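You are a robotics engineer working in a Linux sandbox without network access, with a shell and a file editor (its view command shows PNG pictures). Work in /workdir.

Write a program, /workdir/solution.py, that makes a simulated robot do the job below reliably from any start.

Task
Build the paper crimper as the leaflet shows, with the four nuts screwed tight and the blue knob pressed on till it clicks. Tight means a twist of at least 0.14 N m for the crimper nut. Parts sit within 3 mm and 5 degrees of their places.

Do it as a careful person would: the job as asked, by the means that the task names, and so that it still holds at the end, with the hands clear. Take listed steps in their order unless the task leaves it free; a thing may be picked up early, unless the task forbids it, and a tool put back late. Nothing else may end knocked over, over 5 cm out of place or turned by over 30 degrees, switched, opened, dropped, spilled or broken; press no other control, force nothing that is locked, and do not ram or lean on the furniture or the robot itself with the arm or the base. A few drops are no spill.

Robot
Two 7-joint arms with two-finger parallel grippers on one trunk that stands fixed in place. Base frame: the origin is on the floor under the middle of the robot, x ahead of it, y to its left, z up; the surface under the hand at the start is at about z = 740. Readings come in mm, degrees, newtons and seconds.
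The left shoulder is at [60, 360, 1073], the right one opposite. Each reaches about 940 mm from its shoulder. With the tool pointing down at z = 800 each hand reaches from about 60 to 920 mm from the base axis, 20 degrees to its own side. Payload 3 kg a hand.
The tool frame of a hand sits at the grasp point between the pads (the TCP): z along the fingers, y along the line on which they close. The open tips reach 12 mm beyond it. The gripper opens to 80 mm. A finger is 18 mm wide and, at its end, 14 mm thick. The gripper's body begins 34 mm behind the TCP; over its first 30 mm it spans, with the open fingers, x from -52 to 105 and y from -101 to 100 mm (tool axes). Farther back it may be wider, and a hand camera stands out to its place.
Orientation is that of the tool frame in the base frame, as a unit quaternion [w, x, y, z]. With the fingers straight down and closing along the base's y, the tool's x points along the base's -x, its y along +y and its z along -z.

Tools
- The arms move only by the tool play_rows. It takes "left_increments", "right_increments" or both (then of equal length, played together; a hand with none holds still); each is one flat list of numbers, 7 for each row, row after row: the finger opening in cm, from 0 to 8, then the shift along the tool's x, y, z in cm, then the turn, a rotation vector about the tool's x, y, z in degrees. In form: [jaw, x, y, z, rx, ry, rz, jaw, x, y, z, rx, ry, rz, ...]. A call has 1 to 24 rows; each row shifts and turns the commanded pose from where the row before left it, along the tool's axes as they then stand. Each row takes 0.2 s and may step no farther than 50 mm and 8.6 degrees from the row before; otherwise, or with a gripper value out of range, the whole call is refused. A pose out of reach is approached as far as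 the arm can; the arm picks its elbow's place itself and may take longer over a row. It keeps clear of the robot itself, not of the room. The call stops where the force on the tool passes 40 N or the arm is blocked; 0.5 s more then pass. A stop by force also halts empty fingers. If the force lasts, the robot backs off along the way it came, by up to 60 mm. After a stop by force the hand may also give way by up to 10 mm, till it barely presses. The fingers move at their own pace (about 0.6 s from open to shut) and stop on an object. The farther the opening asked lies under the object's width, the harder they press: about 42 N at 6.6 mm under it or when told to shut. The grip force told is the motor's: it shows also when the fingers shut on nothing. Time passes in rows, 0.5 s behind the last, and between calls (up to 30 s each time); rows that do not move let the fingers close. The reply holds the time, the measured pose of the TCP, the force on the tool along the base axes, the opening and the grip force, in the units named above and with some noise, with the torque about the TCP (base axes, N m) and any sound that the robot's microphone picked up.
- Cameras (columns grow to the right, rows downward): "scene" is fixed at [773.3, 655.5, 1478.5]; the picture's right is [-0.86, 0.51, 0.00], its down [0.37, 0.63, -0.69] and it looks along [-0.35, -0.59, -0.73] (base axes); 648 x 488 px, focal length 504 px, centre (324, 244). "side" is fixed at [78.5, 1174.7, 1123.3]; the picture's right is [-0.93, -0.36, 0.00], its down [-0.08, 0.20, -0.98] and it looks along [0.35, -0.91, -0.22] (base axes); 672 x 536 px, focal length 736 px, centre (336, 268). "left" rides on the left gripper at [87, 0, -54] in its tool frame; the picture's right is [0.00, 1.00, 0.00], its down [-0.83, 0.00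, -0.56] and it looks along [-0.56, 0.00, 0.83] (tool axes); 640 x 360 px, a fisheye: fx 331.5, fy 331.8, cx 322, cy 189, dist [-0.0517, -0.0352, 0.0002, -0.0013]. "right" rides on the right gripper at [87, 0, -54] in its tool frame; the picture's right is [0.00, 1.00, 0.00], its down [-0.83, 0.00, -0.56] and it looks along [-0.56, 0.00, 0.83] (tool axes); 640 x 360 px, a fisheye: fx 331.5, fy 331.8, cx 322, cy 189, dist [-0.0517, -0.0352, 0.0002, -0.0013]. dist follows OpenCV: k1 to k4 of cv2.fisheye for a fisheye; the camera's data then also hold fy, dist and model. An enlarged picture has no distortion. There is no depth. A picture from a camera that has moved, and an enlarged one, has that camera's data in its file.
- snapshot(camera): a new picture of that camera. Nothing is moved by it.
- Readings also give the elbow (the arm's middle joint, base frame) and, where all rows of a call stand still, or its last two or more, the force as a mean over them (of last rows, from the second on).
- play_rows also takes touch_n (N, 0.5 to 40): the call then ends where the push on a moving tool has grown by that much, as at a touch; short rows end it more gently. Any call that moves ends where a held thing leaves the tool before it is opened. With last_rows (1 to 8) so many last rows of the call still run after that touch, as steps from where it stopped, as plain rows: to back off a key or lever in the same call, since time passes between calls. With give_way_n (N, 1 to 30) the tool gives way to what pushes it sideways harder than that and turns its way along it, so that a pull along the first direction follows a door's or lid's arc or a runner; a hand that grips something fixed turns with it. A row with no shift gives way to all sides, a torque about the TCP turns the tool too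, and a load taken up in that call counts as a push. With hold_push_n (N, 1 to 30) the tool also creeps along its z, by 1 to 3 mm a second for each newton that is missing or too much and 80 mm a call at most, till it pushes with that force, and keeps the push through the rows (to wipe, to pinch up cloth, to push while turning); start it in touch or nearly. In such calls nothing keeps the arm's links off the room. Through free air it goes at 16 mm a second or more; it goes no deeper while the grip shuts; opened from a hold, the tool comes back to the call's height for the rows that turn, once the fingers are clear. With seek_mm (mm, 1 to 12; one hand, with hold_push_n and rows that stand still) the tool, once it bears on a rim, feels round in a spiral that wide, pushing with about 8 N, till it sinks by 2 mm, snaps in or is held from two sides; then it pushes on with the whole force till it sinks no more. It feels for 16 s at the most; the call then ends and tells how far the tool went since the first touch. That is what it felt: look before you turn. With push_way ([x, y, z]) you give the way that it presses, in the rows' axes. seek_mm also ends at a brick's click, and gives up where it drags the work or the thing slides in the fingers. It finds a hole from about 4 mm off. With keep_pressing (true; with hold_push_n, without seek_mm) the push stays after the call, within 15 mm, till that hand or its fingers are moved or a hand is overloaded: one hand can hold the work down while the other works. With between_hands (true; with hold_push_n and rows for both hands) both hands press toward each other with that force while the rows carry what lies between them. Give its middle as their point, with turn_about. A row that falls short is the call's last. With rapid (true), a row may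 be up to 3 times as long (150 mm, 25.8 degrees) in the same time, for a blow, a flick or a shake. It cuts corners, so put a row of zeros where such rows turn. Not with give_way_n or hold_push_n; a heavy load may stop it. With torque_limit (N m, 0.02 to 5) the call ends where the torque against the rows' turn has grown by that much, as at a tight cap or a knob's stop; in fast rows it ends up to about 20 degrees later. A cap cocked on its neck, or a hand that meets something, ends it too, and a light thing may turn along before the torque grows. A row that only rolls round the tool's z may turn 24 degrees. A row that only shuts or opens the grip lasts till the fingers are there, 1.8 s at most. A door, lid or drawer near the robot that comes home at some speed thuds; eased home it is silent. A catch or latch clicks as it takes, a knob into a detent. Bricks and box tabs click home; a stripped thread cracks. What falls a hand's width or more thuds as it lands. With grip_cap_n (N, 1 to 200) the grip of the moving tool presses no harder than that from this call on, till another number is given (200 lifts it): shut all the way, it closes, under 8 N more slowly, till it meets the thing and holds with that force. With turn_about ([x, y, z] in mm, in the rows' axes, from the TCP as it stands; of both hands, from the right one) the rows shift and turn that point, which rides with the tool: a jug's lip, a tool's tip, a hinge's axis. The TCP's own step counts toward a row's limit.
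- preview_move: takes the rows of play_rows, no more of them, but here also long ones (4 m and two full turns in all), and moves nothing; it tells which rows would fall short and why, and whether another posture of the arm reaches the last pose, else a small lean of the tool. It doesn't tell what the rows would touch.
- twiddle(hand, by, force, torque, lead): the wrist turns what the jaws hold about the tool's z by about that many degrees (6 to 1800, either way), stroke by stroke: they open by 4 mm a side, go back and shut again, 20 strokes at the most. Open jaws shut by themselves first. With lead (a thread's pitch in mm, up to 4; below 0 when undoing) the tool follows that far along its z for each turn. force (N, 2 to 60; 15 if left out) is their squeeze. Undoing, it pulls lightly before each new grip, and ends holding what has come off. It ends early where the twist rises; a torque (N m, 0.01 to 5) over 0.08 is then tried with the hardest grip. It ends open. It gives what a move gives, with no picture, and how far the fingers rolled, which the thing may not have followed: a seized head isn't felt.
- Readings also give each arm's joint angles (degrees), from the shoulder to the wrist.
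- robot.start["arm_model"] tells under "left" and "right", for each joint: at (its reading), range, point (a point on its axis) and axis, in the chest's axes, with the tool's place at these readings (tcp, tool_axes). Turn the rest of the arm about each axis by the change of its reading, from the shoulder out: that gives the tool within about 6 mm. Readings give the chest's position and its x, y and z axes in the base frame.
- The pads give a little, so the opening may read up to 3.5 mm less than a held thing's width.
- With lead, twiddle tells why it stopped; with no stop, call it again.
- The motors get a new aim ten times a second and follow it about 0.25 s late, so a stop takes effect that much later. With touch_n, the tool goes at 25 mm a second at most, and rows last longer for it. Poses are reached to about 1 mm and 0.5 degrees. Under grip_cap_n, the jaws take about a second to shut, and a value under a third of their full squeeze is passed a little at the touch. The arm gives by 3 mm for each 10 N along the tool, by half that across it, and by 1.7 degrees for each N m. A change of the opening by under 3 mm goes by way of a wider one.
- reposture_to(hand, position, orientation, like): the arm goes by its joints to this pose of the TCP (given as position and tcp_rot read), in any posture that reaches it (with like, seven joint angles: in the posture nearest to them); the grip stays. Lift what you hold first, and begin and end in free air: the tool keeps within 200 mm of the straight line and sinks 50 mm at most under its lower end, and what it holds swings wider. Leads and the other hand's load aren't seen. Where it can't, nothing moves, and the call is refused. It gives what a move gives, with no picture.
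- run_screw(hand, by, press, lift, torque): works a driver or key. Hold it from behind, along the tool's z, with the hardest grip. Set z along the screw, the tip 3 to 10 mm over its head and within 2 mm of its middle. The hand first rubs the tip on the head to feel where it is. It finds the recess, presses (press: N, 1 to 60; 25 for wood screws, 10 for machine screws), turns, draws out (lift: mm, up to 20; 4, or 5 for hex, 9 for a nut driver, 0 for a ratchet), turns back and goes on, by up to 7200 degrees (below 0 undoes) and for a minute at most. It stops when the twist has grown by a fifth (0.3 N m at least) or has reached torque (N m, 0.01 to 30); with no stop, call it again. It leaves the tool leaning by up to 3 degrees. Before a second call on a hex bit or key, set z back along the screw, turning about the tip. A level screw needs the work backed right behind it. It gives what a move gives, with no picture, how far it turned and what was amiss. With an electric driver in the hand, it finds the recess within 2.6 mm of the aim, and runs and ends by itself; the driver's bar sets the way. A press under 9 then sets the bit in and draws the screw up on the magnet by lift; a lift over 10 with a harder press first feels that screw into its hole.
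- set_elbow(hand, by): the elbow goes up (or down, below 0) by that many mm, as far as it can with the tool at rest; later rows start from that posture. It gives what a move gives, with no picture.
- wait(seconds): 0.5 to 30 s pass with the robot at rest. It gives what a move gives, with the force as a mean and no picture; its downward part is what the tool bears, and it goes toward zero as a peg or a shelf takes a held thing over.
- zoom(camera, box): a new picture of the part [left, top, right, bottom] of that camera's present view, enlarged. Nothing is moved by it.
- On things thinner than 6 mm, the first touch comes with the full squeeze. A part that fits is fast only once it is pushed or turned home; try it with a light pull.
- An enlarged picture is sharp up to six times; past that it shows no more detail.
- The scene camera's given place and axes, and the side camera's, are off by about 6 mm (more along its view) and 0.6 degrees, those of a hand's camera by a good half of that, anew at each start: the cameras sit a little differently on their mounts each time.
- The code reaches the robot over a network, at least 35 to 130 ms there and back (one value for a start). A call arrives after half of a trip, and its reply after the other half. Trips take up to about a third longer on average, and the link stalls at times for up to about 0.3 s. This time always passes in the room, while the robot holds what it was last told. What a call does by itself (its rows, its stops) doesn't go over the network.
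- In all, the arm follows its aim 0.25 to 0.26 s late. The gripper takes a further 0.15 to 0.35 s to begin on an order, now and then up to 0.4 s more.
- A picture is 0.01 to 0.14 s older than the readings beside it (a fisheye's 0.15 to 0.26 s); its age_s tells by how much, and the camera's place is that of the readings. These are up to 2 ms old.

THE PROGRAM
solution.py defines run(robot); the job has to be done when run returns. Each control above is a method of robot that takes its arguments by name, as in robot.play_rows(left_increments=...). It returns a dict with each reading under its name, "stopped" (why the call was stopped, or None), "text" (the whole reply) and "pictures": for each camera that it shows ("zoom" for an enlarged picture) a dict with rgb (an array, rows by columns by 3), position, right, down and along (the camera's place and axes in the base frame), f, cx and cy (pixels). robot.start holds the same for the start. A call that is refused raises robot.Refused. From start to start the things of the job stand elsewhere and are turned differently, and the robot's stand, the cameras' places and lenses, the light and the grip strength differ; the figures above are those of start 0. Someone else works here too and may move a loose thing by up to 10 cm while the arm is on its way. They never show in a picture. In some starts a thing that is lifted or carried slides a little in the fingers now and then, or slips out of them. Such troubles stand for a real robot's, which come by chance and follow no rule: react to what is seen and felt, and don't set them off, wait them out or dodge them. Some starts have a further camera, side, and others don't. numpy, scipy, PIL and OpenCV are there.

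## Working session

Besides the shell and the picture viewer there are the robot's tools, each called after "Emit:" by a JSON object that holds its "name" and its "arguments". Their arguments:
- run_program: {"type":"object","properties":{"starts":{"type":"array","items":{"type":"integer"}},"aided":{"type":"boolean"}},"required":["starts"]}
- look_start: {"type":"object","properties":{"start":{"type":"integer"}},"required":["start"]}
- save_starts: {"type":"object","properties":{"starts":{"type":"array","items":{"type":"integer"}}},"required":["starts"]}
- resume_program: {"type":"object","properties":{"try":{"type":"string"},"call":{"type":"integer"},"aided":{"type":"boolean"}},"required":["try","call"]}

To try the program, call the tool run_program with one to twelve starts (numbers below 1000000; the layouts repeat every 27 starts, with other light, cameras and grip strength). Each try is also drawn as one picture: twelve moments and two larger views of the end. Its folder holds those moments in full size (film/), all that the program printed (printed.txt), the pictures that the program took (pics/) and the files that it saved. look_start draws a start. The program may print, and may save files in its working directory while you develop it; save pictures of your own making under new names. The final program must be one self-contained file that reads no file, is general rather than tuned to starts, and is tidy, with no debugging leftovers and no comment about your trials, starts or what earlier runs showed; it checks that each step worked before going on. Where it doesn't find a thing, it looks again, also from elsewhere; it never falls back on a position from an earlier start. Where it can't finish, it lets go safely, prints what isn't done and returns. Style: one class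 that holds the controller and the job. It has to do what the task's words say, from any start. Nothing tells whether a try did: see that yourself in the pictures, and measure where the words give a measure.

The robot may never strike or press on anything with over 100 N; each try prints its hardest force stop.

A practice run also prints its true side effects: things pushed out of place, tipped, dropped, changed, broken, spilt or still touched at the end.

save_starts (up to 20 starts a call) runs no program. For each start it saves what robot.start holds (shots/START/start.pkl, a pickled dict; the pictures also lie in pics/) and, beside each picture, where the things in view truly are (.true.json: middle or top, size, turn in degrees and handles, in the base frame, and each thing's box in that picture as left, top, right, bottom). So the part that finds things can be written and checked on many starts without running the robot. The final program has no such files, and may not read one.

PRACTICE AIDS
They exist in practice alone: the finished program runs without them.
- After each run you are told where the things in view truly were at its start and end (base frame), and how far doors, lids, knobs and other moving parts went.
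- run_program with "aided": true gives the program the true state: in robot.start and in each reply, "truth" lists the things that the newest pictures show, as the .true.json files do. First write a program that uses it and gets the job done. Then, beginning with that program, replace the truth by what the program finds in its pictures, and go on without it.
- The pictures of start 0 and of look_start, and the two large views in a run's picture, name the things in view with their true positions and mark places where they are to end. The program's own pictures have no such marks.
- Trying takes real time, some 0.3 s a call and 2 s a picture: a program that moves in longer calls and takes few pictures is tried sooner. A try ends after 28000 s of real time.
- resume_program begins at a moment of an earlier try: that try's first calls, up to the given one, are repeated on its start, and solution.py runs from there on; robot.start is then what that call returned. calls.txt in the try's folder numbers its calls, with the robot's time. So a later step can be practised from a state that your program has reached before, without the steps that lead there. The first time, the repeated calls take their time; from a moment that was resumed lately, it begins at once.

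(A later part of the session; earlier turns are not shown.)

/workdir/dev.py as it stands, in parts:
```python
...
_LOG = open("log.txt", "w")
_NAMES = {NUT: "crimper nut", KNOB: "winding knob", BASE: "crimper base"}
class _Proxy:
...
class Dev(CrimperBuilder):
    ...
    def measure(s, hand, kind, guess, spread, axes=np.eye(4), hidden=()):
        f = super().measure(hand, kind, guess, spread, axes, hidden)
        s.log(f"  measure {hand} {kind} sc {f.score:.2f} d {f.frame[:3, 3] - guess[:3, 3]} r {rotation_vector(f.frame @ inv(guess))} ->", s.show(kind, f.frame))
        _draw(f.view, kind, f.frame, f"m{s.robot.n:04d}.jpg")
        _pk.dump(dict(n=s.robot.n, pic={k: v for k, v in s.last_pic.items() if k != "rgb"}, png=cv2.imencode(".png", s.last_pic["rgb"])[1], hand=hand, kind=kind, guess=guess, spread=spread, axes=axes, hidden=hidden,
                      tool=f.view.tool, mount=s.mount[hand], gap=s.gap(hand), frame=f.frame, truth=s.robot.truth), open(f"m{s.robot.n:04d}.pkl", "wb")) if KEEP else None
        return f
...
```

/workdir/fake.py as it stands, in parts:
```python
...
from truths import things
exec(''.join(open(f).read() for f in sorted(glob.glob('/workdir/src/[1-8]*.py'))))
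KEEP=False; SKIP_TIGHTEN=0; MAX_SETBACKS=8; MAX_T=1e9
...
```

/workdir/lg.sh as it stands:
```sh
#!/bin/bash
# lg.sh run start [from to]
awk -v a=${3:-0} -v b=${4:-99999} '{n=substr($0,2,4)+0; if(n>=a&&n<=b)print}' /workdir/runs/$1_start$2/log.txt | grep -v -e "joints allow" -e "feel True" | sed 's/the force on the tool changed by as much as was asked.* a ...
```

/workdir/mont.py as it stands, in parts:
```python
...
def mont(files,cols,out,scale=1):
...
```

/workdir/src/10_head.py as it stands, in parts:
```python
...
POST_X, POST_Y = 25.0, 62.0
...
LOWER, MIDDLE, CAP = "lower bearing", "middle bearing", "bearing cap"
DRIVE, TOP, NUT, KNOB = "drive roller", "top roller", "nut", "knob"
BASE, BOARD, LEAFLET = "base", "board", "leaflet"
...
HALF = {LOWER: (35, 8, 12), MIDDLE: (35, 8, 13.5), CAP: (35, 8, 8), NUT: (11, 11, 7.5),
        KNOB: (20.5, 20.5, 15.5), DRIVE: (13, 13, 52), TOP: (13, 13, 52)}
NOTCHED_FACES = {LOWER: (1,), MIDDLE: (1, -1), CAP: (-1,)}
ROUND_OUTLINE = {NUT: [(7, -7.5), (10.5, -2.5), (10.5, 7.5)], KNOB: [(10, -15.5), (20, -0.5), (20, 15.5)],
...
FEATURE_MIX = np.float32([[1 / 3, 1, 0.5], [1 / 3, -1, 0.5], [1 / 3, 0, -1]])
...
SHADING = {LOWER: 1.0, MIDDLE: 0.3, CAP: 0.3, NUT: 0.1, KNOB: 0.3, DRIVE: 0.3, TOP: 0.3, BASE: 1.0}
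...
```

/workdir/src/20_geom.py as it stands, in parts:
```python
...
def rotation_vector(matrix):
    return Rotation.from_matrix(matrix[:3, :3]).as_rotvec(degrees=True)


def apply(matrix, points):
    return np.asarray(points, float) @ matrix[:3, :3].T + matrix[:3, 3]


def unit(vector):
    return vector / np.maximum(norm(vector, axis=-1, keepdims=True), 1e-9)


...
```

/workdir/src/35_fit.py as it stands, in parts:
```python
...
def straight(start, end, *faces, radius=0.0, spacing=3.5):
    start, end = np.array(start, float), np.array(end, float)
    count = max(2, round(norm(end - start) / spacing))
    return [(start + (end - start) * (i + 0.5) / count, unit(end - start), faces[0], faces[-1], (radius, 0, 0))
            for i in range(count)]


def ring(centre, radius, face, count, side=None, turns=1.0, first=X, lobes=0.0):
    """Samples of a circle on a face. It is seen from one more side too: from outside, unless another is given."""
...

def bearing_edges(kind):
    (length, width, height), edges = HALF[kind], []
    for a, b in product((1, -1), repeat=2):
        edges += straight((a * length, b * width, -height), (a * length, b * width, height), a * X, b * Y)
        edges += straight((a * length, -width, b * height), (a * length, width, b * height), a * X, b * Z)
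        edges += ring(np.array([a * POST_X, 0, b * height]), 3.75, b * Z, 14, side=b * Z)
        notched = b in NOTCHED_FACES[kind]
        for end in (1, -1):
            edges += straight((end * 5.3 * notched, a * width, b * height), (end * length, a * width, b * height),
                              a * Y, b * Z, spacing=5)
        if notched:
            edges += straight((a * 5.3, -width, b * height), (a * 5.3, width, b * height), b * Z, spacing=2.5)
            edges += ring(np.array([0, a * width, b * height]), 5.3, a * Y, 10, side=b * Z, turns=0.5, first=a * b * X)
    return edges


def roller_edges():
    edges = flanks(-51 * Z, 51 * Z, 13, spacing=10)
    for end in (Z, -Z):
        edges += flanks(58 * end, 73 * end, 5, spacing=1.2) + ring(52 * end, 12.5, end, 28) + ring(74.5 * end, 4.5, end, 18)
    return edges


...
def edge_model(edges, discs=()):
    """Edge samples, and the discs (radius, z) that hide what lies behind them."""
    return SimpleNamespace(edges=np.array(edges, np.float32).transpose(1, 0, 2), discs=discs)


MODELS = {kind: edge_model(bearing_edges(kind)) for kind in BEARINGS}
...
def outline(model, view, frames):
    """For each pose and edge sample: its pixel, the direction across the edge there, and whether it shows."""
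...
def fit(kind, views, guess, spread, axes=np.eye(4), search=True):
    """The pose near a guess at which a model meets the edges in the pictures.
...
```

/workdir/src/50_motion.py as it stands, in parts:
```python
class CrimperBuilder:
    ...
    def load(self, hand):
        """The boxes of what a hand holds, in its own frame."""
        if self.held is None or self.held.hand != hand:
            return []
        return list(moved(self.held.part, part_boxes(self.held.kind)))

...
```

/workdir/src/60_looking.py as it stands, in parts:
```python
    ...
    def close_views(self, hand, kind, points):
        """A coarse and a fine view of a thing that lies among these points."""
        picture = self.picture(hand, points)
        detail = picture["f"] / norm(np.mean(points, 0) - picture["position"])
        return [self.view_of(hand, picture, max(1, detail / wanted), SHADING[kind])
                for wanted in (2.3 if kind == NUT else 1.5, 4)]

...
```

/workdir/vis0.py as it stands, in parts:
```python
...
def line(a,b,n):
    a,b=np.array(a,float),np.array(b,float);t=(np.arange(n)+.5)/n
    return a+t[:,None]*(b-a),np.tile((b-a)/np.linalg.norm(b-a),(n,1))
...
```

```bash
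cd /workdir; ./lg.sh 014 6 88; grep -h calibrated runs/014*/log.txt | cut -c1-200
```

```text
[ 88 96.2] measure right base sc 0.74 d [-5.6 -1.3 3.8] r [-0. -0.2 0.3] -> [ 592.5 -181.1 753.2] head 0.4 lean 0.2 | err [-5.7 -1. 4.2] tyaw -90.0 ttilt 0
[ 88 96.2] calibrated right [-0.6 1.4 7.5] [ 2. -1. 3.] base [ 598.1 -179.8 748.8] head 0.1 lean 0.0 | err [ 0.1 0.2 -0.2] tyaw -90.0 ttilt 0
[ 88 96.2] STEP add_part lower bearing cpu 19 wall 139
[ 100 107.0] inspect lower bearing [671. 201.] sc 0.78 -> [677.3 199.6 758.4] head 141.0 lean 14.4 | err [ 0.3 -0.4 -0.6] tyaw 49.0 ttilt 15
[ 102 107.0] choose left w 16 cost 0.14 pick [677.4 202.8 771. -39.9 -14.4 0.4 0. ] place [ 598. -117.8 787.8 0.1 -0. 0. 0. ] seat 0.1s
[ 105 111.6] measure left lower bearing sc 0.71 d [-0.1 -0.6 0.1] r [-0.5 -0.6 -0.2] -> [677.2 198.9 758.5] head 140.8 lean 14.9 | err [ 0.2 -1.1 -0.5] tyaw 49.0 ttilt 15
[ 111 119.8] picked gap 15.7
[ 114 123.4] measure left base sc 0.69 d [ 0.3 -0. -0. ] r [ 0. -0. 0.] -> [ 598.4 -179.8 749.4] head 0.1 lean 0.0 | err [0.4 0.2 0.4] tyaw -90.0 ttilt 0
[ 115 123.4] measure left lower bearing sc 0.76 d [ 0.5 -0.2 0.4] r [-0.1 -1. 0.2] -> [ 599.3 -118.5 871.4] head -179.8 lean 1.3 | err [ 1.3 -0.5 -0.6] tyaw 90.0 ttilt 1
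[ 120 130.8] let_go gap 15.7 part [ 599.5 -117.9 802.6] head -180.0 lean 0.3 | err [ 1.5 0.1 -0.4] tyaw 90.0 ttilt 0
[ 123 134.7] STEP confirm lower bearing cpu 23 wall 198
[ 125 136.6] measure left lower bearing sc 0.72 d [ 0.6 -0.5 -0.5] r [ 0.1 0.3 -0.1] -> [ 598.8 -118.2 774.9] head 0.1 lean 0.3 | err [ 0.8 -0.2 -0.1] tyaw 90.0 ttilt 0
[ 125 136.6] height_in -0.5
[ 125 136.6] STEP add_part lower bearing cpu 24 wall 201
[ 136 143.2] inspect lower bearing [739. 13.] sc 0.78 -> [734.4 12.2 760.7] head 100.3 lean 0.8 | err [ 0.4 0.2 -0.3] tyaw 10.0 ttilt 0
[ 137 143.2] preview right right hand would fall short: row 2, 3 (row 2: the arm would meet the other arm; short by 94.0 mm and 3.0 degrees; no clear posture reaches the last pose from here; it does w
[ 138 143.2] preview right right hand would fall short: row 4, 5 (row 4: the arm would meet the other arm; short by 93.0 mm and 29.0 degrees; no clear posture reaches the last pose from here; it does 
[ 139 143.2] preview right right hand would fall short: row 2, 3 (row 2: the arm would meet the other arm; short by 122.0 mm and 2.0 degrees; no clear posture reaches the last pose from here)
[ 140 143.2] preview right right hand would fall short: row 4, 5 (row 4: the arm would meet the other arm; short by 121.0 mm and 37.0 degrees; no clear posture reaches the last pose from here)
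[ 141 143.2] preview right right hand would fall short: row 2, 3 (row 2: the arm would meet the other arm; short by 146.0 mm and 24.0 degrees; no clear posture reaches the last pose from here)
[ 143 143.2] choose left w 16 cost 0.42 pick [734. 15.5 773.7 -79.6 -14.6 -2. 0. ] place [ 595. -241.8 788.4 0.1 0. -15. 0. ] seat 0.3s
[ 147 150.3] measure left lower bearing sc 0.78 d [-0.3 -0.5 -0.3] r [-0.3 -0.5 -0.5] -> [734.1 11.7 760.4] head 99.9 lean 0.2 | err [ 0.1 -0.3 -0.6] tyaw 10.0 ttilt 0
[ 153 158.6] picked gap 15.5
[ 156 163.7] measure left base sc 0.58 d [-0.2 0.3 -0.1] r [ 0. 0. -0.1] -> [ 598.1 -179.5 749.3] head 0.1 lean 0.0 | err [0.2 0.5 0.3] tyaw -90.0 ttilt 0
[ 157 163.7] measure left lower bearing sc 0.40 d [ 2.3 -0.1 2.2] r [-0. 5.6 0.1] -> [ 600.7 -240.7 874.9] head -180.0 lean 5.8 | err [2.7 0.3 1.9] tyaw 90.0 ttilt 1
[ 162 169.5] stopped: stopped in row 6 (left hand): touch at [ 593.2 -241.4 856.7] F [ 4.1 -1. -0.4]
[ 162 169.5] feel False off [ 2. -0. 34.8] rot [-0. 0.2 0.1] F [ 4.1 -1. -0.4]
[ 163 171.3] stopped: stopped in row 7 (left hand): touch at [ 592.3 -241.7 842.2] F [ 1.4 -1.4 -3.2]
[ 163 171.3] feel False off [-0.9 -0.3 20.2] rot [ 0. 0.5 -0.1] F [ 1.4 -1.4 -3.2]
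[ 167 174.0] measure left base sc 0.54 d [-1.5 -0.6 -0.1] r [ 0. 0. -1.] -> [ 596.7 -180.1 749.3] head -1.0 lean 0.0 | err [-0.3 -0.1 0.3] tyaw -91.0 ttilt 0
[ 168 174.0] measure left lower bearing sc 0.36 d [-0.7 -0. 0.4] r [0. 1.9 0. ] -> [ 597.9 -241.4 873.6] head -179.7 lean 1.7 | err [ 1.9 -0.4 2.6] tyaw 90.0 ttilt 5
[ 169 174.0] measure left lower bearing sc 0.39 d [-3.9 0. -4.2] r [ 0. 2.9 -0.1] -> [ 594.7 -241.3 869.1] head -179.8 lean 2.7 | err [-0.3 -0.3 -1.9] tyaw 90.0 ttilt 5
[ 169 174.0] SETBACK the lower bearing has turned in the fingers
[ 170 174.0] choose left w 16 cost 0.42 pick [734. 15.5 773.7 -79.6 -14.6 -2. 0. ] place [477.7 103.7 770.3 -59.6 -17.8 -10.4 0. ] SPOT 0.0s
[ 173 182.4] stopped: stopped in row 13 (left hand): touch at [478.4 103. 775. ] F [-0.7 -0.1 0.4]
[ 173 182.4] feel False off [ 0.7 -0.7 8.7] rot [ 0.1 -0.1 -0.1] F [-0.7 -0.1 0.4]
[ 173 182.4] let_go gap 15.5 part [481.9 96.9 765.5] head 120.3 lean 0.2 | err [ 1.9 -3.1 2.5] tyaw 30.0 ttilt 4
[ 175 185.1] STEP add_part lower bearing cpu 28 wall 279
[ 184 192.2] inspect lower bearing [481.2 97.6] sc 1.10 -> [479.8 99.2 761.5] head 120.7 lean 3.1 | err [-0.2 -0.8 0.5] tyaw 30.0 ttilt 0
[ 185 192.2] preview right right hand would fall short: row 3, 4 (row 3: the arm would meet the other arm; short by 198.0 mm and 39.0 degrees; no clear posture reaches the last pose from here)
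[ 186 192.2] preview right right hand would fall short: row 3, 4 (row 3: the arm would meet the other arm; short by 168.0 mm and 33.0 degrees; no clear posture reaches the last pose from here)
[ 187 192.2] preview right right hand would fall short: row 2, 3, 4 (row 2: the arm would meet the other arm; short by 11.0 mm and 2.0 degrees; no clear posture reaches the last pose from here)
[ 188 192.2] preview right right hand would fall short: row 2, 3 (row 2: the arm would meet the other arm; short by 198.0 mm and 10.0 degrees; no clear posture reaches the last pose from here)
[ 189 192.2] preview right right hand would fall short: row 2, 3 (row 2: the arm would meet the other arm; short by 173.0 mm and 9.0 degrees; no clear posture reaches the last pose from here; it does 
[ 190 192.2] preview right right hand would fall short: row 3, 4, 5 (row 3: the arm would meet the other arm; short by 43.0 mm and 15.0 degrees; no clear posture reaches the last pose from here)
[ 192 192.2] choose left w 16 cost 0.11 pick [478.7 102.4 774.5 -58.8 -13.8 -4.8 0. ] place [ 592.1 -242. 788.4 -1. -0.3 -15. 0. ] seat 0.3s
[ 195 198.1] measure left lower bearing sc 0.69 d [ 0.5 -0.1 -0.7] r [ 0.1 -1.3 -0.5] -> [480.3 99.1 760.8] head 120.2 lean 1.8 | err [ 0.3 -0.9 -0.2] tyaw 30.0 ttilt 0
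[ 201 206.4] picked gap 15.5
[ 205 211.2] measure left base sc 0.59 d [ 0. -0. -0.] r [ 0. 0. -0.] -> [ 596.7 -180.2 749.4] head -1.0 lean 0.0 | err [-0.3 -0.2 0.4] tyaw -91.0 ttilt 0
[ 206 211.2] measure left lower bearing sc 0.20 d [-0.3 -0.1 -0.7] r [0.2 6.4 0.1] -> [ 594.9 -242.3 872.1] head 179.2 lean 6.4 | err [-0.1 -0.3 -0.9] tyaw 89.0 ttilt 2
[ 207 211.2] measure left lower bearing sc 0.31 d [ 2.7 -0. 2.9] r [0.1 8.9 0. ] -> [ 597.9 -242.2 875.7] head 179.2 lean 8.8 | err [ 2.9 -0.2 2.7] tyaw 89.0 ttilt 2
[ 207 211.2] SETBACK the lower bearing has turned in the fingers
[ 208 211.2] choose left w 16 cost 0.11 pick [478.7 102.4 774.5 -58.8 -13.8 -4.8 0. ] place [479.3 100.7 774.2 -59.6 -12.9 -7.6 0. ] SPOT 0.0s
[ 211 219.7] stopped: stopped in row 13 (left hand): touch at [479.9 99.9 774.6] F [0. 0. 1.]
[ 211 219.7] feel False off [ 0.6 -0.8 4.4] rot [ 0. -0.1 0.2] F [0. 0. 1.]
[ 211 219.7] let_go gap 15.5 part [481.8 96.8 761.2] head 120.6 lean 0.1 | err [-0.2 -0.2 0.2] tyaw 31.0 ttilt 2
[ 213 222.4] STEP add_part lower bearing cpu 32 wall 341
[ 222 228.6] inspect lower bearing [481.2 97.6] sc 1.10 -> [481.2 96.7 760.9] head 121.3 lean 3.0 | err [-0.8 -0.3 -0.1] tyaw 31.0 ttilt 0
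[ 223 228.6] preview right right hand would fall short: row 3, 4 (row 3: the arm would meet the other arm; short by 195.0 mm and 38.0 degrees; no clear posture reaches the last pose from here)
[ 224 228.6] preview right right hand would fall short: row 3, 4 (row 3: the arm would meet the other arm; short by 165.0 mm and 32.0 degrees; no clear posture reaches the last pose from here)
[ 225 228.6] preview right right hand would fall short: row 2, 3, 4 (row 2: the arm would meet the other arm; short by 8.0 mm and 2.0 degrees; no clear posture reaches the last pose from here)
[ 226 228.6] preview right right hand would fall short: row 2, 3 (row 2: the arm would meet the other arm; short by 195.0 mm and 10.0 degrees; no clear posture reaches the last pose from here)
[ 227 228.6] preview right right hand would fall short: row 2, 3 (row 2: the arm would meet the other arm; short by 168.0 mm and 9.0 degrees; no clear posture reaches the last pose from here; it does 
[ 228 228.6] preview right right hand would fall short: row 3, 4, 5 (row 3: the arm would meet the other arm; short by 40.0 mm and 14.0 degrees; no clear posture reaches the last pose from here)
[ 230 228.6] choose left w 16 cost 0.10 pick [480.1 99.9 773.9 -58.3 -13.7 -5. 0. ] place [ 592.1 -242.1 788.4 -1. -0.3 -15. 0. ] seat 0.3s
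[ 233 234.2] measure left lower bearing sc 0.74 d [ 0.3 -0.2 -0.2] r [ 0.1 -1.5 -0.6] -> [481.5 96.5 760.7] head 120.8 lean 1.5 | err [-0.5 -0.5 -0.3] tyaw 31.0 ttilt 0
[ 239 242.2] picked gap 15.6
[ 242 246.9] measure left base sc 0.61 d [ 0.1 0. -0. ] r [0. 0. 0.] -> [ 596.8 -180.1 749.4] head -1.0 lean 0.0 | err [-0.2 -0.1 0.4] tyaw -91.0 ttilt 0
[ 243 246.9] measure left lower bearing sc 0.21 d [-0.8 -0. -1.1] r [0.1 6.8 0.1] -> [ 595.5 -241.8 869.6] head 179.0 lean 6.9 | err [-0.5 0.2 -1.4] tyaw 89.0 ttilt 3
[ 244 246.9] measure left lower bearing sc 0.34 d [ 2.4 -0.1 3. ] r [0.2 8.9 0.1] -> [ 598.7 -241.9 873.6] head 178.9 lean 9.0 | err [ 2.7 -0.9 2.6] tyaw 89.0 ttilt 3
[ 244 246.9] SETBACK the lower bearing has turned in the fingers
[ 245 246.9] choose left w 16 cost 0.10 pick [480.1 99.9 773.9 -58.3 -13.7 -5. 0. ] place [479.2 101. 774.1 -59.6 -12.9 -7.6 0. ] SPOT 0.0s
[ 249 257.2] stopped: stopped in row 13 (left hand): touch at [479.2 100.5 774.7] F [-0.3 -0.3 -0.2]
[ 249 257.2] feel False off [ 0. -0.5 4.6] rot [-0. -0.2 0.2] F [-0.3 -0.3 -0.2]
[ 249 257.2] let_go gap 15.5 part [481.2 97.1 761.4] head 120.6 lean 0.2 | err [ 0.2 -0.9 0.4] tyaw 31.0 ttilt 1
[ 251 259.9] survey
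[ 274 283.4] surveyed base [ 596.5 -180.3 749.1] head -1.0 lean 0.0 | err [-0.5 -0.3 0.1] tyaw -91.0 ttilt 0 board [ 598.3 -179.7 749.1] leaflet [ 763.5 -210.9 740.1]
[ 274 283.4] sightings bearing 507,-11 1.00; bearing 703,-71 0.99; bearing 699,-71 0.98; bearing 723,-75 0.64; bearing 483,-7 0.61; bearing 531,-7 0.61; bearing 679,-67 0.61; bearing 535,-11 0.60; bea
[ 274 283.4] STEP add_part lower bearing cpu 49 wall 441
[ 284 300.2] inspect lower bearing [483. 97.] sc 0.89 -> [481.8 97.8 761.3] head 120.8 lean 2.2 | err [ 0.8 -0.2 0.3] tyaw 31.0 ttilt 0
[ 285 300.2] preview right right hand would fall short: row 3, 4 (row 3: the arm would meet the other arm; short by 202.0 mm and 40.0 degrees; no clear posture reaches the last pose from here)
[ 286 300.2] preview right right hand would fall short: row 3, 4 (row 3: the arm would meet the other arm; short by 164.0 mm and 32.0 degrees; no clear posture reaches the last pose from here)
[ 287 300.2] preview right right hand would fall short: row 3, 4 (row 3: the arm would meet the other arm; short by 204.0 mm and 40.0 degrees; no clear posture reaches the last pose from here)
[ 288 300.2] preview right right hand would fall short: row 2, 3 (row 2: the arm would meet the other arm; short by 197.0 mm and 10.0 degrees; no clear posture reaches the last pose from here)
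[ 289 300.2] preview right right hand would fall short: row 2, 3 (row 2: the arm would meet the other arm; short by 155.0 mm and 9.0 degrees; no clear posture reaches the last pose from here; it does 
[ 290 300.2] preview right right hand would fall short: row 2, 3 (row 2: the arm would meet the other arm; short by 206.0 mm and 12.0 degrees; no clear posture reaches the last pose from here)
[ 291 300.2] preview right right hand would fall short: row 3, 4, 5 (row 3: the arm would meet the other arm; short by 33.0 mm and 12.0 degrees; no clear posture reaches the last pose from here)
[ 293 300.2] choose left w 16 cost 0.11 pick [479.6 100.4 774.3 -59.5 -11.5 -9.3 0. ] place [ 592. -242.2 788.1 -1. -0.3 -15. 0. ] seat 0.4s
[ 296 306.0] measure left lower bearing sc 0.71 d [-0.4 -0.4 -0.6] r [-1. 0.7 -0. ] -> [481.3 97.3 760.8] head 120.8 lean 1.0 | err [ 0.3 -0.7 -0.2] tyaw 31.0 ttilt 0
[ 302 314.1] picked gap 15.9
[ 306 318.6] measure left base sc 0.59 d [ 0.1 0.2 -0. ] r [ 0. 0. -0.] -> [ 596.6 -180.1 749.4] head -1.0 lean 0.0 | err [-0.4 -0.1 0.4] tyaw -91.0 ttilt 0
[ 307 318.6] measure left lower bearing sc 0.28 d [-0.1 -0.1 -0.8] r [0.1 8.5 0. ] -> [ 596.9 -242.6 871.7] head 179.2 lean 8.6 | err [-0.1 0.4 -1.3] tyaw 89.0 ttilt 2
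[ 308 318.6] measure left lower bearing sc 0.29 d [ 1.3 -0.1 2.7] r [0.1 8.2 0.1] -> [ 598.3 -242.6 875.2] head 179.3 lean 8.3 | err [1.3 0.4 2.2] tyaw 89.0 ttilt 2
[ 308 318.6] SETBACK the lower bearing has turned in the fingers
[  53   59.1] calibrated left [-0.6  1.9  1.5] [ 2. -3.  2.] base [448.  -30.2 749.1] head 0.1 lean 0.0 | err [ 0.  -0.2  0.1] tyaw -90.0 ttilt 0
[  82   88.3] calibrated right [-0.1  0.9  0.2] [-3.  0.  6.] base [447.9 -30.1 749. ] head 0.1 lean 0.0 | err [-0.1 -0.1  0. ] tyaw -90.0 ttilt 0
[  54   64.2] calibrated left [ 0.6 -3.4  4.5] [-1. -3. -1.] base [498.  -30.  748.9] head 0.0 lean 0.0 | err [ 0.   0.  -0.1] tyaw -90.0 ttilt 0
[  87   98.9] calibrated right [-2.5 -3.6 -0.4] [ 0.  1. -3.] base [497.9 -29.9 749.1] head 0.0 lean 0.0 | err [-0.1  0.1  0.1] tyaw -90.0 ttilt 0
[  54   61.4] calibrated left [ 0.5  0.2 -3.2] [-0.  3.  1.] base [548.1 -80.1 749. ] head 0.1 lean 0.0 | err [ 0.1 -0.1 -0. ] tyaw -90.0 ttilt 0
[  87   94.9] calibrated right [ 2.5  3.3 -0.3] [ 3. -2.  3.] base [547.7 -80.3 748.8] head 0.0 lean 0.0 | err [-0.3 -0.3 -0.2] tyaw -90.0 ttilt 0
[  55   62.5] calibrated left [0.8 1.8 4. ] [-1. -1.  4.] base [ 598.1 -179.7  749.4] head 0.1 lean 0.0 | err [0.1 0.3 0.4] tyaw -90.0 ttilt 0
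[  88   96.2] calibrated right [-0.6  1.4  7.5] [ 2. -1.  3.] base [ 598.1 -179.8  748.8] head 0.1 lean 0.0 | err [ 0.1  0.2 -0.2] tyaw -90.0 ttilt 0
```

```bash
cd /workdir; cat mont.py; ls runs/014_start6 | head -50 | tr '\n' ' '; ls runs/014_start6/pics | head -20 | tr '\n' ' '; python - <<'E'
import cv2,numpy as np
R='runs/014_start'
fs=[R+'6/m0157.jpg',R+'6/m0206.jpg',R+'6/m0115.jpg',R+'2/m0227.jpg',R+'2/m0216.jpg',R+'5/m0113.jpg']
ims=[cv2.imread(f) for f in fs]
print([i.shape for i in ims])
S=np.zeros((1000,1500,3),np.uint8)
for k,i in enumerate(ims):
    s=500/max(i.shape[:2]); i=cv2.resize(i,None,fx=s,fy=s,interpolation=cv2.INTER_AREA); S[k//3*500:k//3*500+i.shape[0],k%3*500:k%3*500+i.shape[1]]=i
cv2.imwrite('v/a.png',S)
E
```

```text
import sys,cv2,numpy as np
def mont(files,cols,out,scale=1):
    ims=[cv2.imread(f) if isinstance(f,str) else f for f in files]
    ims=[i for i in ims if i is not None]
    if scale!=1: ims=[cv2.resize(i,None,fx=scale,fy=scale,interpolation=cv2.INTER_AREA if scale<1 else cv2.INTER_CUBIC) for i in ims]
    h=max(i.shape[0] for i in ims);w=max(i.shape[1] for i in ims)
    rows=(len(ims)+cols-1)//cols
    M=np.zeros((rows*h,cols*w,3),np.uint8)
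    for k,i in enumerate(ims):
        M[k//cols*h:k//cols*h+i.shape[0],k%cols*w:k%cols*w+i.shape[1]]=i
    cv2.imwrite(out,M)
if __name__=='__main__':
    mont(sys.argv[4:],int(sys.argv[2]),sys.argv[1],float(sys.argv[3]))
calls.txt film film.png log.txt m0028.jpg m0028.pkl m0032.jpg m0032.pkl m0036.jpg m0036.pkl m0041.jpg m0041.pkl m0046.jpg m0046.pkl m0050.jpg m0050.pkl m0055.jpg m0055.pkl m0061.jpg m0061.pkl m0066.jpg m0066.pkl m0070.jpg m0070.pkl m0074.jpg m0074.pkl m0079.jpg m0079.pkl m0084.jpg m0084.pkl m0088.jpg m0088.pkl m0105.jpg m0105.pkl m0114.jpg m0114.pkl m0115.jpg m0115.pkl m0125.jpg m0125.pkl m0147.jpg m0147.pkl m0156.jpg m0156.pkl m0157.jpg m0157.pkl m0167.jpg m0167.pkl m0168.jpg m0168.pkl 000_left.json 000_left.png 000_right.json 000_right.png 000_scene.json 000_scene.png 000_side.json 000_side.png 004_right.json 004_right.png 008_right.json 008_right.png 014_left.json 014_left.png 018_left.json 018_left.png 023_left.json 023_left.png 026_left.json 026_left.png [(606, 606, 3), (610, 610, 3), (728, 728, 3), (720, 1280, 3), (1280, 1280, 3), (840, 840, 3)]
```

View /workdir/v/a.png

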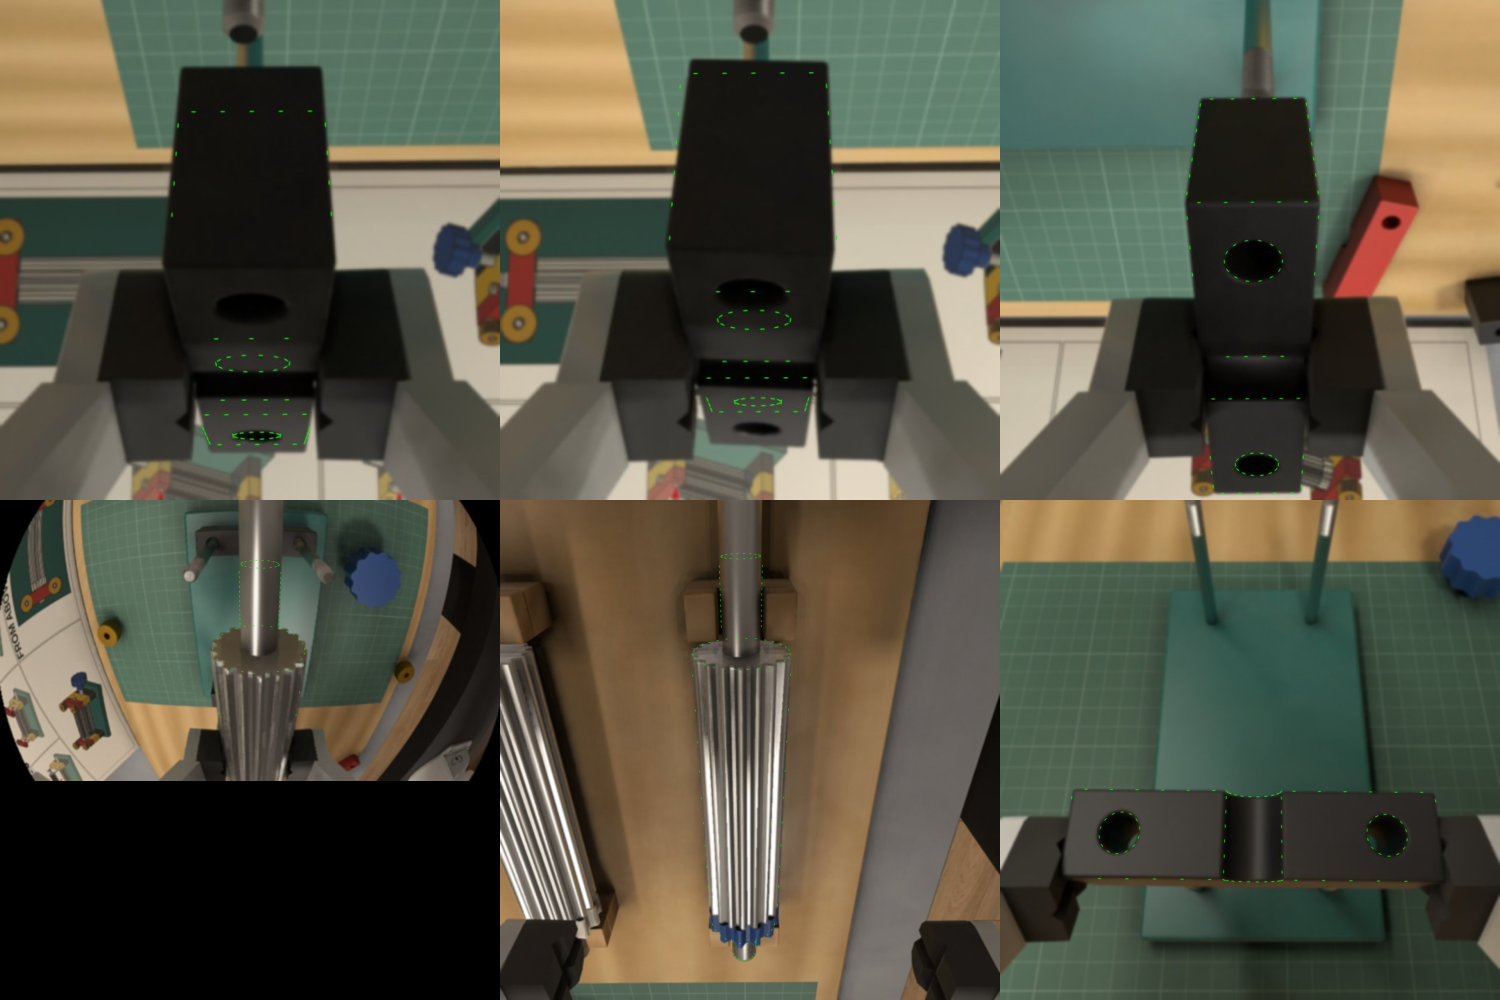

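```bash
cd /workdir; cat > rp.py <<'E'
"""Offline replay of logged measurements."""
import pickle,glob,os,time,sys,json
exec(''.join(open(f).read() for f in sorted(glob.glob('/workdir/src/[1-8]*.py'))))
from mont import mont
np.set_printoptions(precision=1,suppress=True,linewidth=200)
NAMES={NUT:"crimper nut",KNOB:"winding knob",BASE:"crimper base"}
class M(CrimperBuilder):
    def __init__(s,f):
        s.m=m=SimpleNamespace(**pickle.load(open(f,'rb'))); s.f=f
        s.pic=dict(m.pic,rgb=cv2.imdecode(m.png,1)); s.mount={m.hand:m.mount}
    def tool(s,h): return s.m.tool
    def gap(s,h): return s.m.gap
    def picture(s,h,points=None): return s.pic
    def redo(s,guess=None,spread=None):
        m=s.m; return s.measure(m.hand,m.kind,m.guess if guess is None else guess,m.spread if spread is None else spread,m.axes,m.hidden)
    def err(s,frame):
        m=s.m; p=apply(frame,(0,0,49 if m.kind==BASE else -13 if m.kind==DRIVE else 0))
        c=[t for t in m.truth if t['name']==NAMES.get(m.kind,m.kind)]
        if not c: return np.full(3,np.nan),{}
        t=min(c,key=lambda t:norm(t['centre']-p)); return p-t['centre'],t
def draw(v,kind,frame,txt='',size=500,rgb=None):
    im=np.exp(v.features@inv(FEATURE_MIX*np.float32([SHADING.get(kind,1),1,1])))-15
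    im=np.uint8(255*(np.clip(im,0,255)/255)**.6*(.6+.4*v.open[...,None]))[:,:,::-1]
    k=size/max(im.shape[:2]); im=cv2.resize(im,None,fx=k,fy=k).copy()
    px,ac,sh=outline(MODELS[kind],v,frame[None])
    for p,a in zip(px[0][sh[0]],ac[0][sh[0]]):
        t=a[::-1]*(1,-1)*2
        cv2.line(im,tuple(map(int,((p+.5)*k-t)*16-8)),tuple(map(int,((p+.5)*k+t)*16-8)),(0,255,0),1,cv2.LINE_AA,4)
    cv2.putText(im,txt,(3,14),0,0.45,(255,255,255),1,cv2.LINE_AA)
    return im
E
cat > t1.py <<'E'
from rp import *
ims=[]
for n in (157,206,115):
    s=M(f'runs/014_start6/m{n:04d}.pkl'); m=s.m
    pts=apply(m.guess,MODELS[m.kind].edges[0])
    c,f=s.close_views(m.hand,m.kind,pts)
    a=fit(m.kind,[c],m.guess,m.spread,m.axes,search=False); b=fit(m.kind,[c],m.guess,m.spread,m.axes)
    print(c.features.shape,f.features.shape,a.score,b.score,s.err(a.frame)[0],s.err(b.frame)[0],s.err(m.guess))
    ims+=[draw(c,m.kind,m.guess,'guess'),draw(c,m.kind,a.frame,'nosearch'),draw(c,m.kind,b.frame,'search')]
mont(ims,3,'v/a.png')
E
python t1.py
```

```text
(114, 114, 3) (303, 303, 3) 0.7726015650793447 0.4019738699806255 [0.8 0.3 0. ] [3.1 0.3 1.7] (array([ 0.3,  0.4, -0.3]), {'name': 'lower bearing', 'centre': [598.0, -241.0, 873.0], 'size': [16.0, 70.0, 24.0], 'yaw': 90.0, 'tilt': 1, 'foot_top_z': [861.0, 885.0]})
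(114, 114, 3) (305, 305, 3) 0.687060232096881 0.20455697650381405 [ 0.7 -0.2 -0.1] [-0.4 -0.2 -1. ] (array([ 0.2, -0.2, -0.2]), {'name': 'lower bearing', 'centre': [595.0, -242.0, 873.0], 'size': [16.0, 70.0, 24.0], 'yaw': 89.0, 'tilt': 2, 'foot_top_z': [860.0, 886.0]})
(137, 137, 3) (364, 364, 3) 0.7562146827386559 0.7574295579789226 [ 1.5 -0.4 -0.9] [ 1.5 -0.4 -0.9] (array([ 0.8, -0.3, -1. ]), {'name': 'lower bearing', 'centre': [598.0, -118.0, 872.0], 'size': [16.0, 70.0, 24.0], 'yaw': 90.0, 'tilt': 1, 'foot_top_z': [859.0, 884.0]})
```

View /workdir/v/a.png

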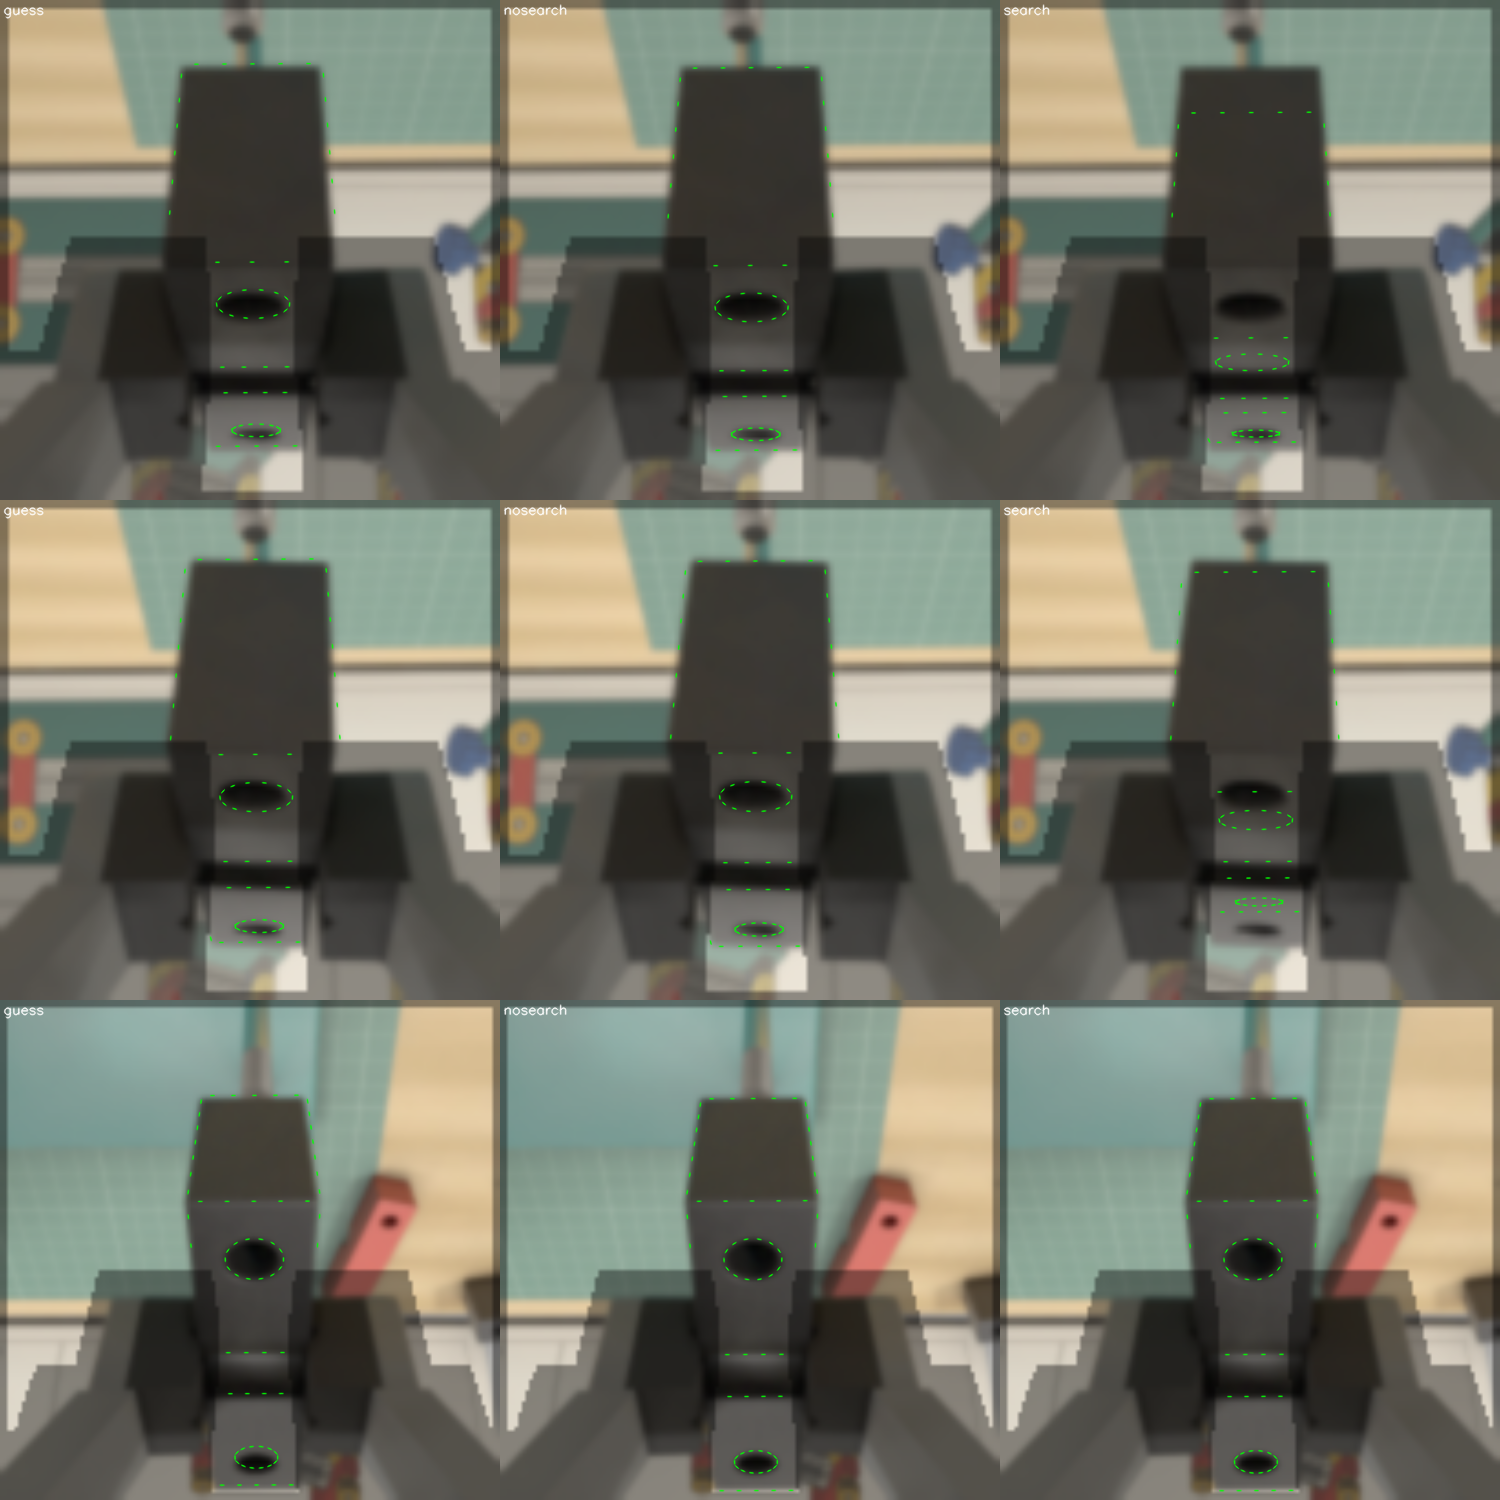

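```bash
cd /workdir; cat > t2.py <<'E'
from rp import *
import rp
S=[]
for f in sorted(glob.glob('runs/014_*/m*.pkl')):
    s=M(f); m=s.m
    if m.kind!=LOWER or norm(s.err(m.guess)[0])>3: continue
    pts=apply(m.guess,MODELS[m.kind].edges[0])
    s.v=s.close_views(m.hand,m.kind,pts); s.cls='held' if m.spread[1]==0.3 else 'pick' if m.spread[0]==1.5 else 'seat'
    S.append(s)
print(len(S))
def edges(kind,dl,dw,dh,rh,rn):
    (length, width, height), edges = np.array(HALF[kind])-(dl,dw,dh), []
    for a, b in product((1, -1), repeat=2):
        edges += straight((a * length, b * width, -height), (a * length, b * width, height), a * X, b * Y)
        edges += straight((a * length, -width, b * height), (a * length, width, b * height), a * X, b * Z)
        edges += ring(np.array([a * POST_X, 0, b * (height+dh)]), rh, b * Z, 14, side=b * Z)
        notched = b in NOTCHED_FACES[kind]
        for end in (1, -1):
            edges += straight((end * rn * notched, a * width, b * height), (end * length, a * width, b * height), a * Y, b * Z, spacing=5)
        if notched:
            edges += straight((a * rn, -width, b * (height+dh)), (a * rn, width, b * (height+dh)), b * Z, spacing=2.5)
            edges += ring(np.array([0, a * (width+dw), b * (height+dh)]), rn, a * Y, 10, side=b * Z, turns=0.5, first=a * b * X)
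    return edges
for P in [(0,0,0,3.75,5.3),(.15,.15,.15,3.75,5.3),(.3,.3,.3,3.75,5.3),(.15,.15,.15,3.6,5.3),(.15,.15,.15,3.45,5.3),(.15,.15,.15,3.6,5.5),(.15,.15,.15,3.6,5.1)]:
    MODELS[LOWER]=edge_model(edges(LOWER,*P)); R={}
    for s in S:
        m=s.m
        a=fit(LOWER,[s.v[0]],m.guess,m.spread,m.axes,search=False); b=fit(LOWER,[s.v[1]],a.frame,m.spread,m.axes,search=False)
        e=s.err(b.frame)[0]; c=m.tool@m.mount; sight=unit(b.frame[:3,3]-c[:3,3])
        R.setdefault(s.cls,[]).append([b.score,e@sight,*(e@m.tool[:3,:3]),(rotation_vector(b.frame@inv(m.guess))@m.tool[:3,:3])[1]])
    print(P,*[f'{k} {len(v)} '+' '.join('%.2f'%x for x in np.mean(v,0))+' |' for k,v in R.items()])
E
python t2.py
```

```text
33
(0, 0, 0, 3.75, 5.3) pick 12 0.66 0.66 -0.41 -0.11 0.53 -0.46 | held 16 0.62 0.76 -0.68 -0.14 0.36 -0.62 | seat 5 0.61 0.60 -0.29 -0.02 0.53 0.16 |
(0.15, 0.15, 0.15, 3.75, 5.3) pick 12 0.68 0.01 -0.05 -0.11 -0.02 -0.39 | held 16 0.59 0.07 -0.12 -0.15 -0.05 -0.55 | seat 5 0.56 -0.38 0.19 -0.02 -0.33 0.15 |
(0.3, 0.3, 0.3, 3.75, 5.3) pick 12 0.59 -0.50 0.23 -0.12 -0.43 -0.34 | held 16 0.50 -0.55 0.38 -0.14 -0.40 -0.45 | seat 5 0.46 -1.16 0.59 0.00 -1.00 0.09 |
(0.15, 0.15, 0.15, 3.6, 5.3) pick 12 0.69 -0.01 -0.05 -0.11 -0.03 -0.40 | held 16 0.62 0.06 -0.11 -0.14 -0.04 -0.54 | seat 5 0.51 -0.41 0.21 -0.01 -0.35 0.05 |
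(0.15, 0.15, 0.15, 3.45, 5.3) pick 12 0.65 -0.02 -0.05 -0.11 -0.04 -0.35 | held 16 0.60 -0.00 -0.06 -0.13 -0.07 -0.55 | seat 5 0.50 -0.40 0.23 -0.02 -0.33 -0.06 |
(0.15, 0.15, 0.15, 3.6, 5.5) pick 12 0.70 0.04 -0.06 -0.11 0.02 -0.44 | held 16 0.64 0.06 -0.11 -0.16 -0.05 -0.58 | seat 5 0.53 -0.33 0.21 -0.01 -0.26 -0.11 |
(0.15, 0.15, 0.15, 3.6, 5.1) pick 12 0.67 -0.05 -0.04 -0.12 -0.07 -0.36 | held 16 0.60 0.05 -0.11 -0.14 -0.06 -0.58 | seat 5 0.50 -0.46 0.20 -0.01 -0.41 0.21 |
```

```bash
cd /workdir; python - <<'E'
p='src/35_fit.py'
s=open(p).read()
a=s.index("def bearing_edges"); b=s.index("def roller_edges")
s=s[:a]+'''def bearing_edges(kind):
    (length, width, height), edges = np.subtract(HALF[kind], BEVEL), []
    for a, b in product((1, -1), repeat=2):
        face, notched = b * HALF[kind][2], b in NOTCHED_FACES[kind]
        edges += straight((a * length, b * width, -height), (a * length, b * width, height), a * X, b * Y)
        edges += straight((a * length, -width, b * height), (a * length, width, b * height), a * X, b * Z)
        edges += ring(np.array([a * POST_X, 0, face]), 3.65, b * Z, 14, side=b * Z)
        for end in (1, -1):
            edges += straight((end * 5.5 * notched, a * width, b * height), (end * length, a * width, b * height),
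                              a * Y, b * Z, spacing=5)
        if notched:
            edges += straight((a * 5.5, -width, face), (a * 5.5, width, face), b * Z, spacing=2.5)
            edges += ring(np.array([0, a * width, face]), 5.5, a * Y, 10, side=b * Z, turns=0.5, first=a * b * X)
    return edges


'''+s[b:]
open(p,'w').write(s)
p='src/10_head.py'
s=open(p).read()
s=s.replace("NOTCHED_FACES =","BEVEL = 0.15\nNOTCHED_FACES =")
open(p,'w').write(s)
E
ls runs/014_start2/pics | grep png | tr '\n' ' '; cat runs/014_start2/pics/168_right.json 2>/dev/null | head -c 700
```

```text
000_left.png 000_right.png 000_scene.png 000_side.png 006_right.png 010_right.png 015_left.png 018_left.png 023_left.png 026_left.png 032_zoom.png 038_zoom.png 043_zoom.png 048_zoom.png 053_zoom.png 058_zoom.png 062_zoom.png 070_zoom.png 075_zoom.png 080_zoom.png 086_zoom.png 090_zoom.png 096_zoom.png 101_zoom.png 108_left.png 109_zoom.png 112_left.png 113_zoom.png 120_zoom.png 131_zoom.png 132_zoom.png 145_zoom.png 149_left.png 150_zoom.png 153_left.png 154_zoom.png 161_zoom.png 174_zoom.png 175_zoom.png 187_zoom.png 193_right.png 194_zoom.png 198_right.png 199_zoom.png 203_right.png 204_zoom.png 208_right.png 209_zoom.png 213_right.png 214_zoom.png 217_right.png 218_zoom.png 224_right.png 225_zoom.png 228_right.png 229_zoom.png 233_right.png 234_zoom.png 237_right.png 238_zoom.png 244_zoom.png 255_zoom.png 256_right.png 
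```

```bash
cd /workdir; P=runs/014_start2/pics; python mont.py v/a.png 4 0.6 $P/194_zoom.png $P/199_zoom.png $P/204_zoom.png $P/209_zoom.png $P/214_zoom.png $P/218_zoom.png $P/234_zoom.png $P/238_zoom.png; cat $P/204_zoom.json; cat $P/203_right.json | head -c 600
```

```text
{"position": [281.1, -238.7, 987.7], "right": [-0.0018, 1.0, -0.0006], "down": [0.8281, 0.0018, 0.5605], "along": [0.5605, 0.0004, -0.8281], "f": 789.3, "cx": 450.5, "cy": 489.1, "age_s": 0.172}{"position": [281.0, -238.7, 987.8], "right": [-0.0018, 1.0, -0.0006], "down": [0.8281, 0.0018, 0.5606], "along": [0.5606, 0.0004, -0.8281], "f": 331.5, "cx": 322.0, "cy": 189.0, "fy": 331.8, "dist": [-0.0517, -0.0352, 0.0002, -0.0013], "model": "fisheye", "age_s": 0.198}
```

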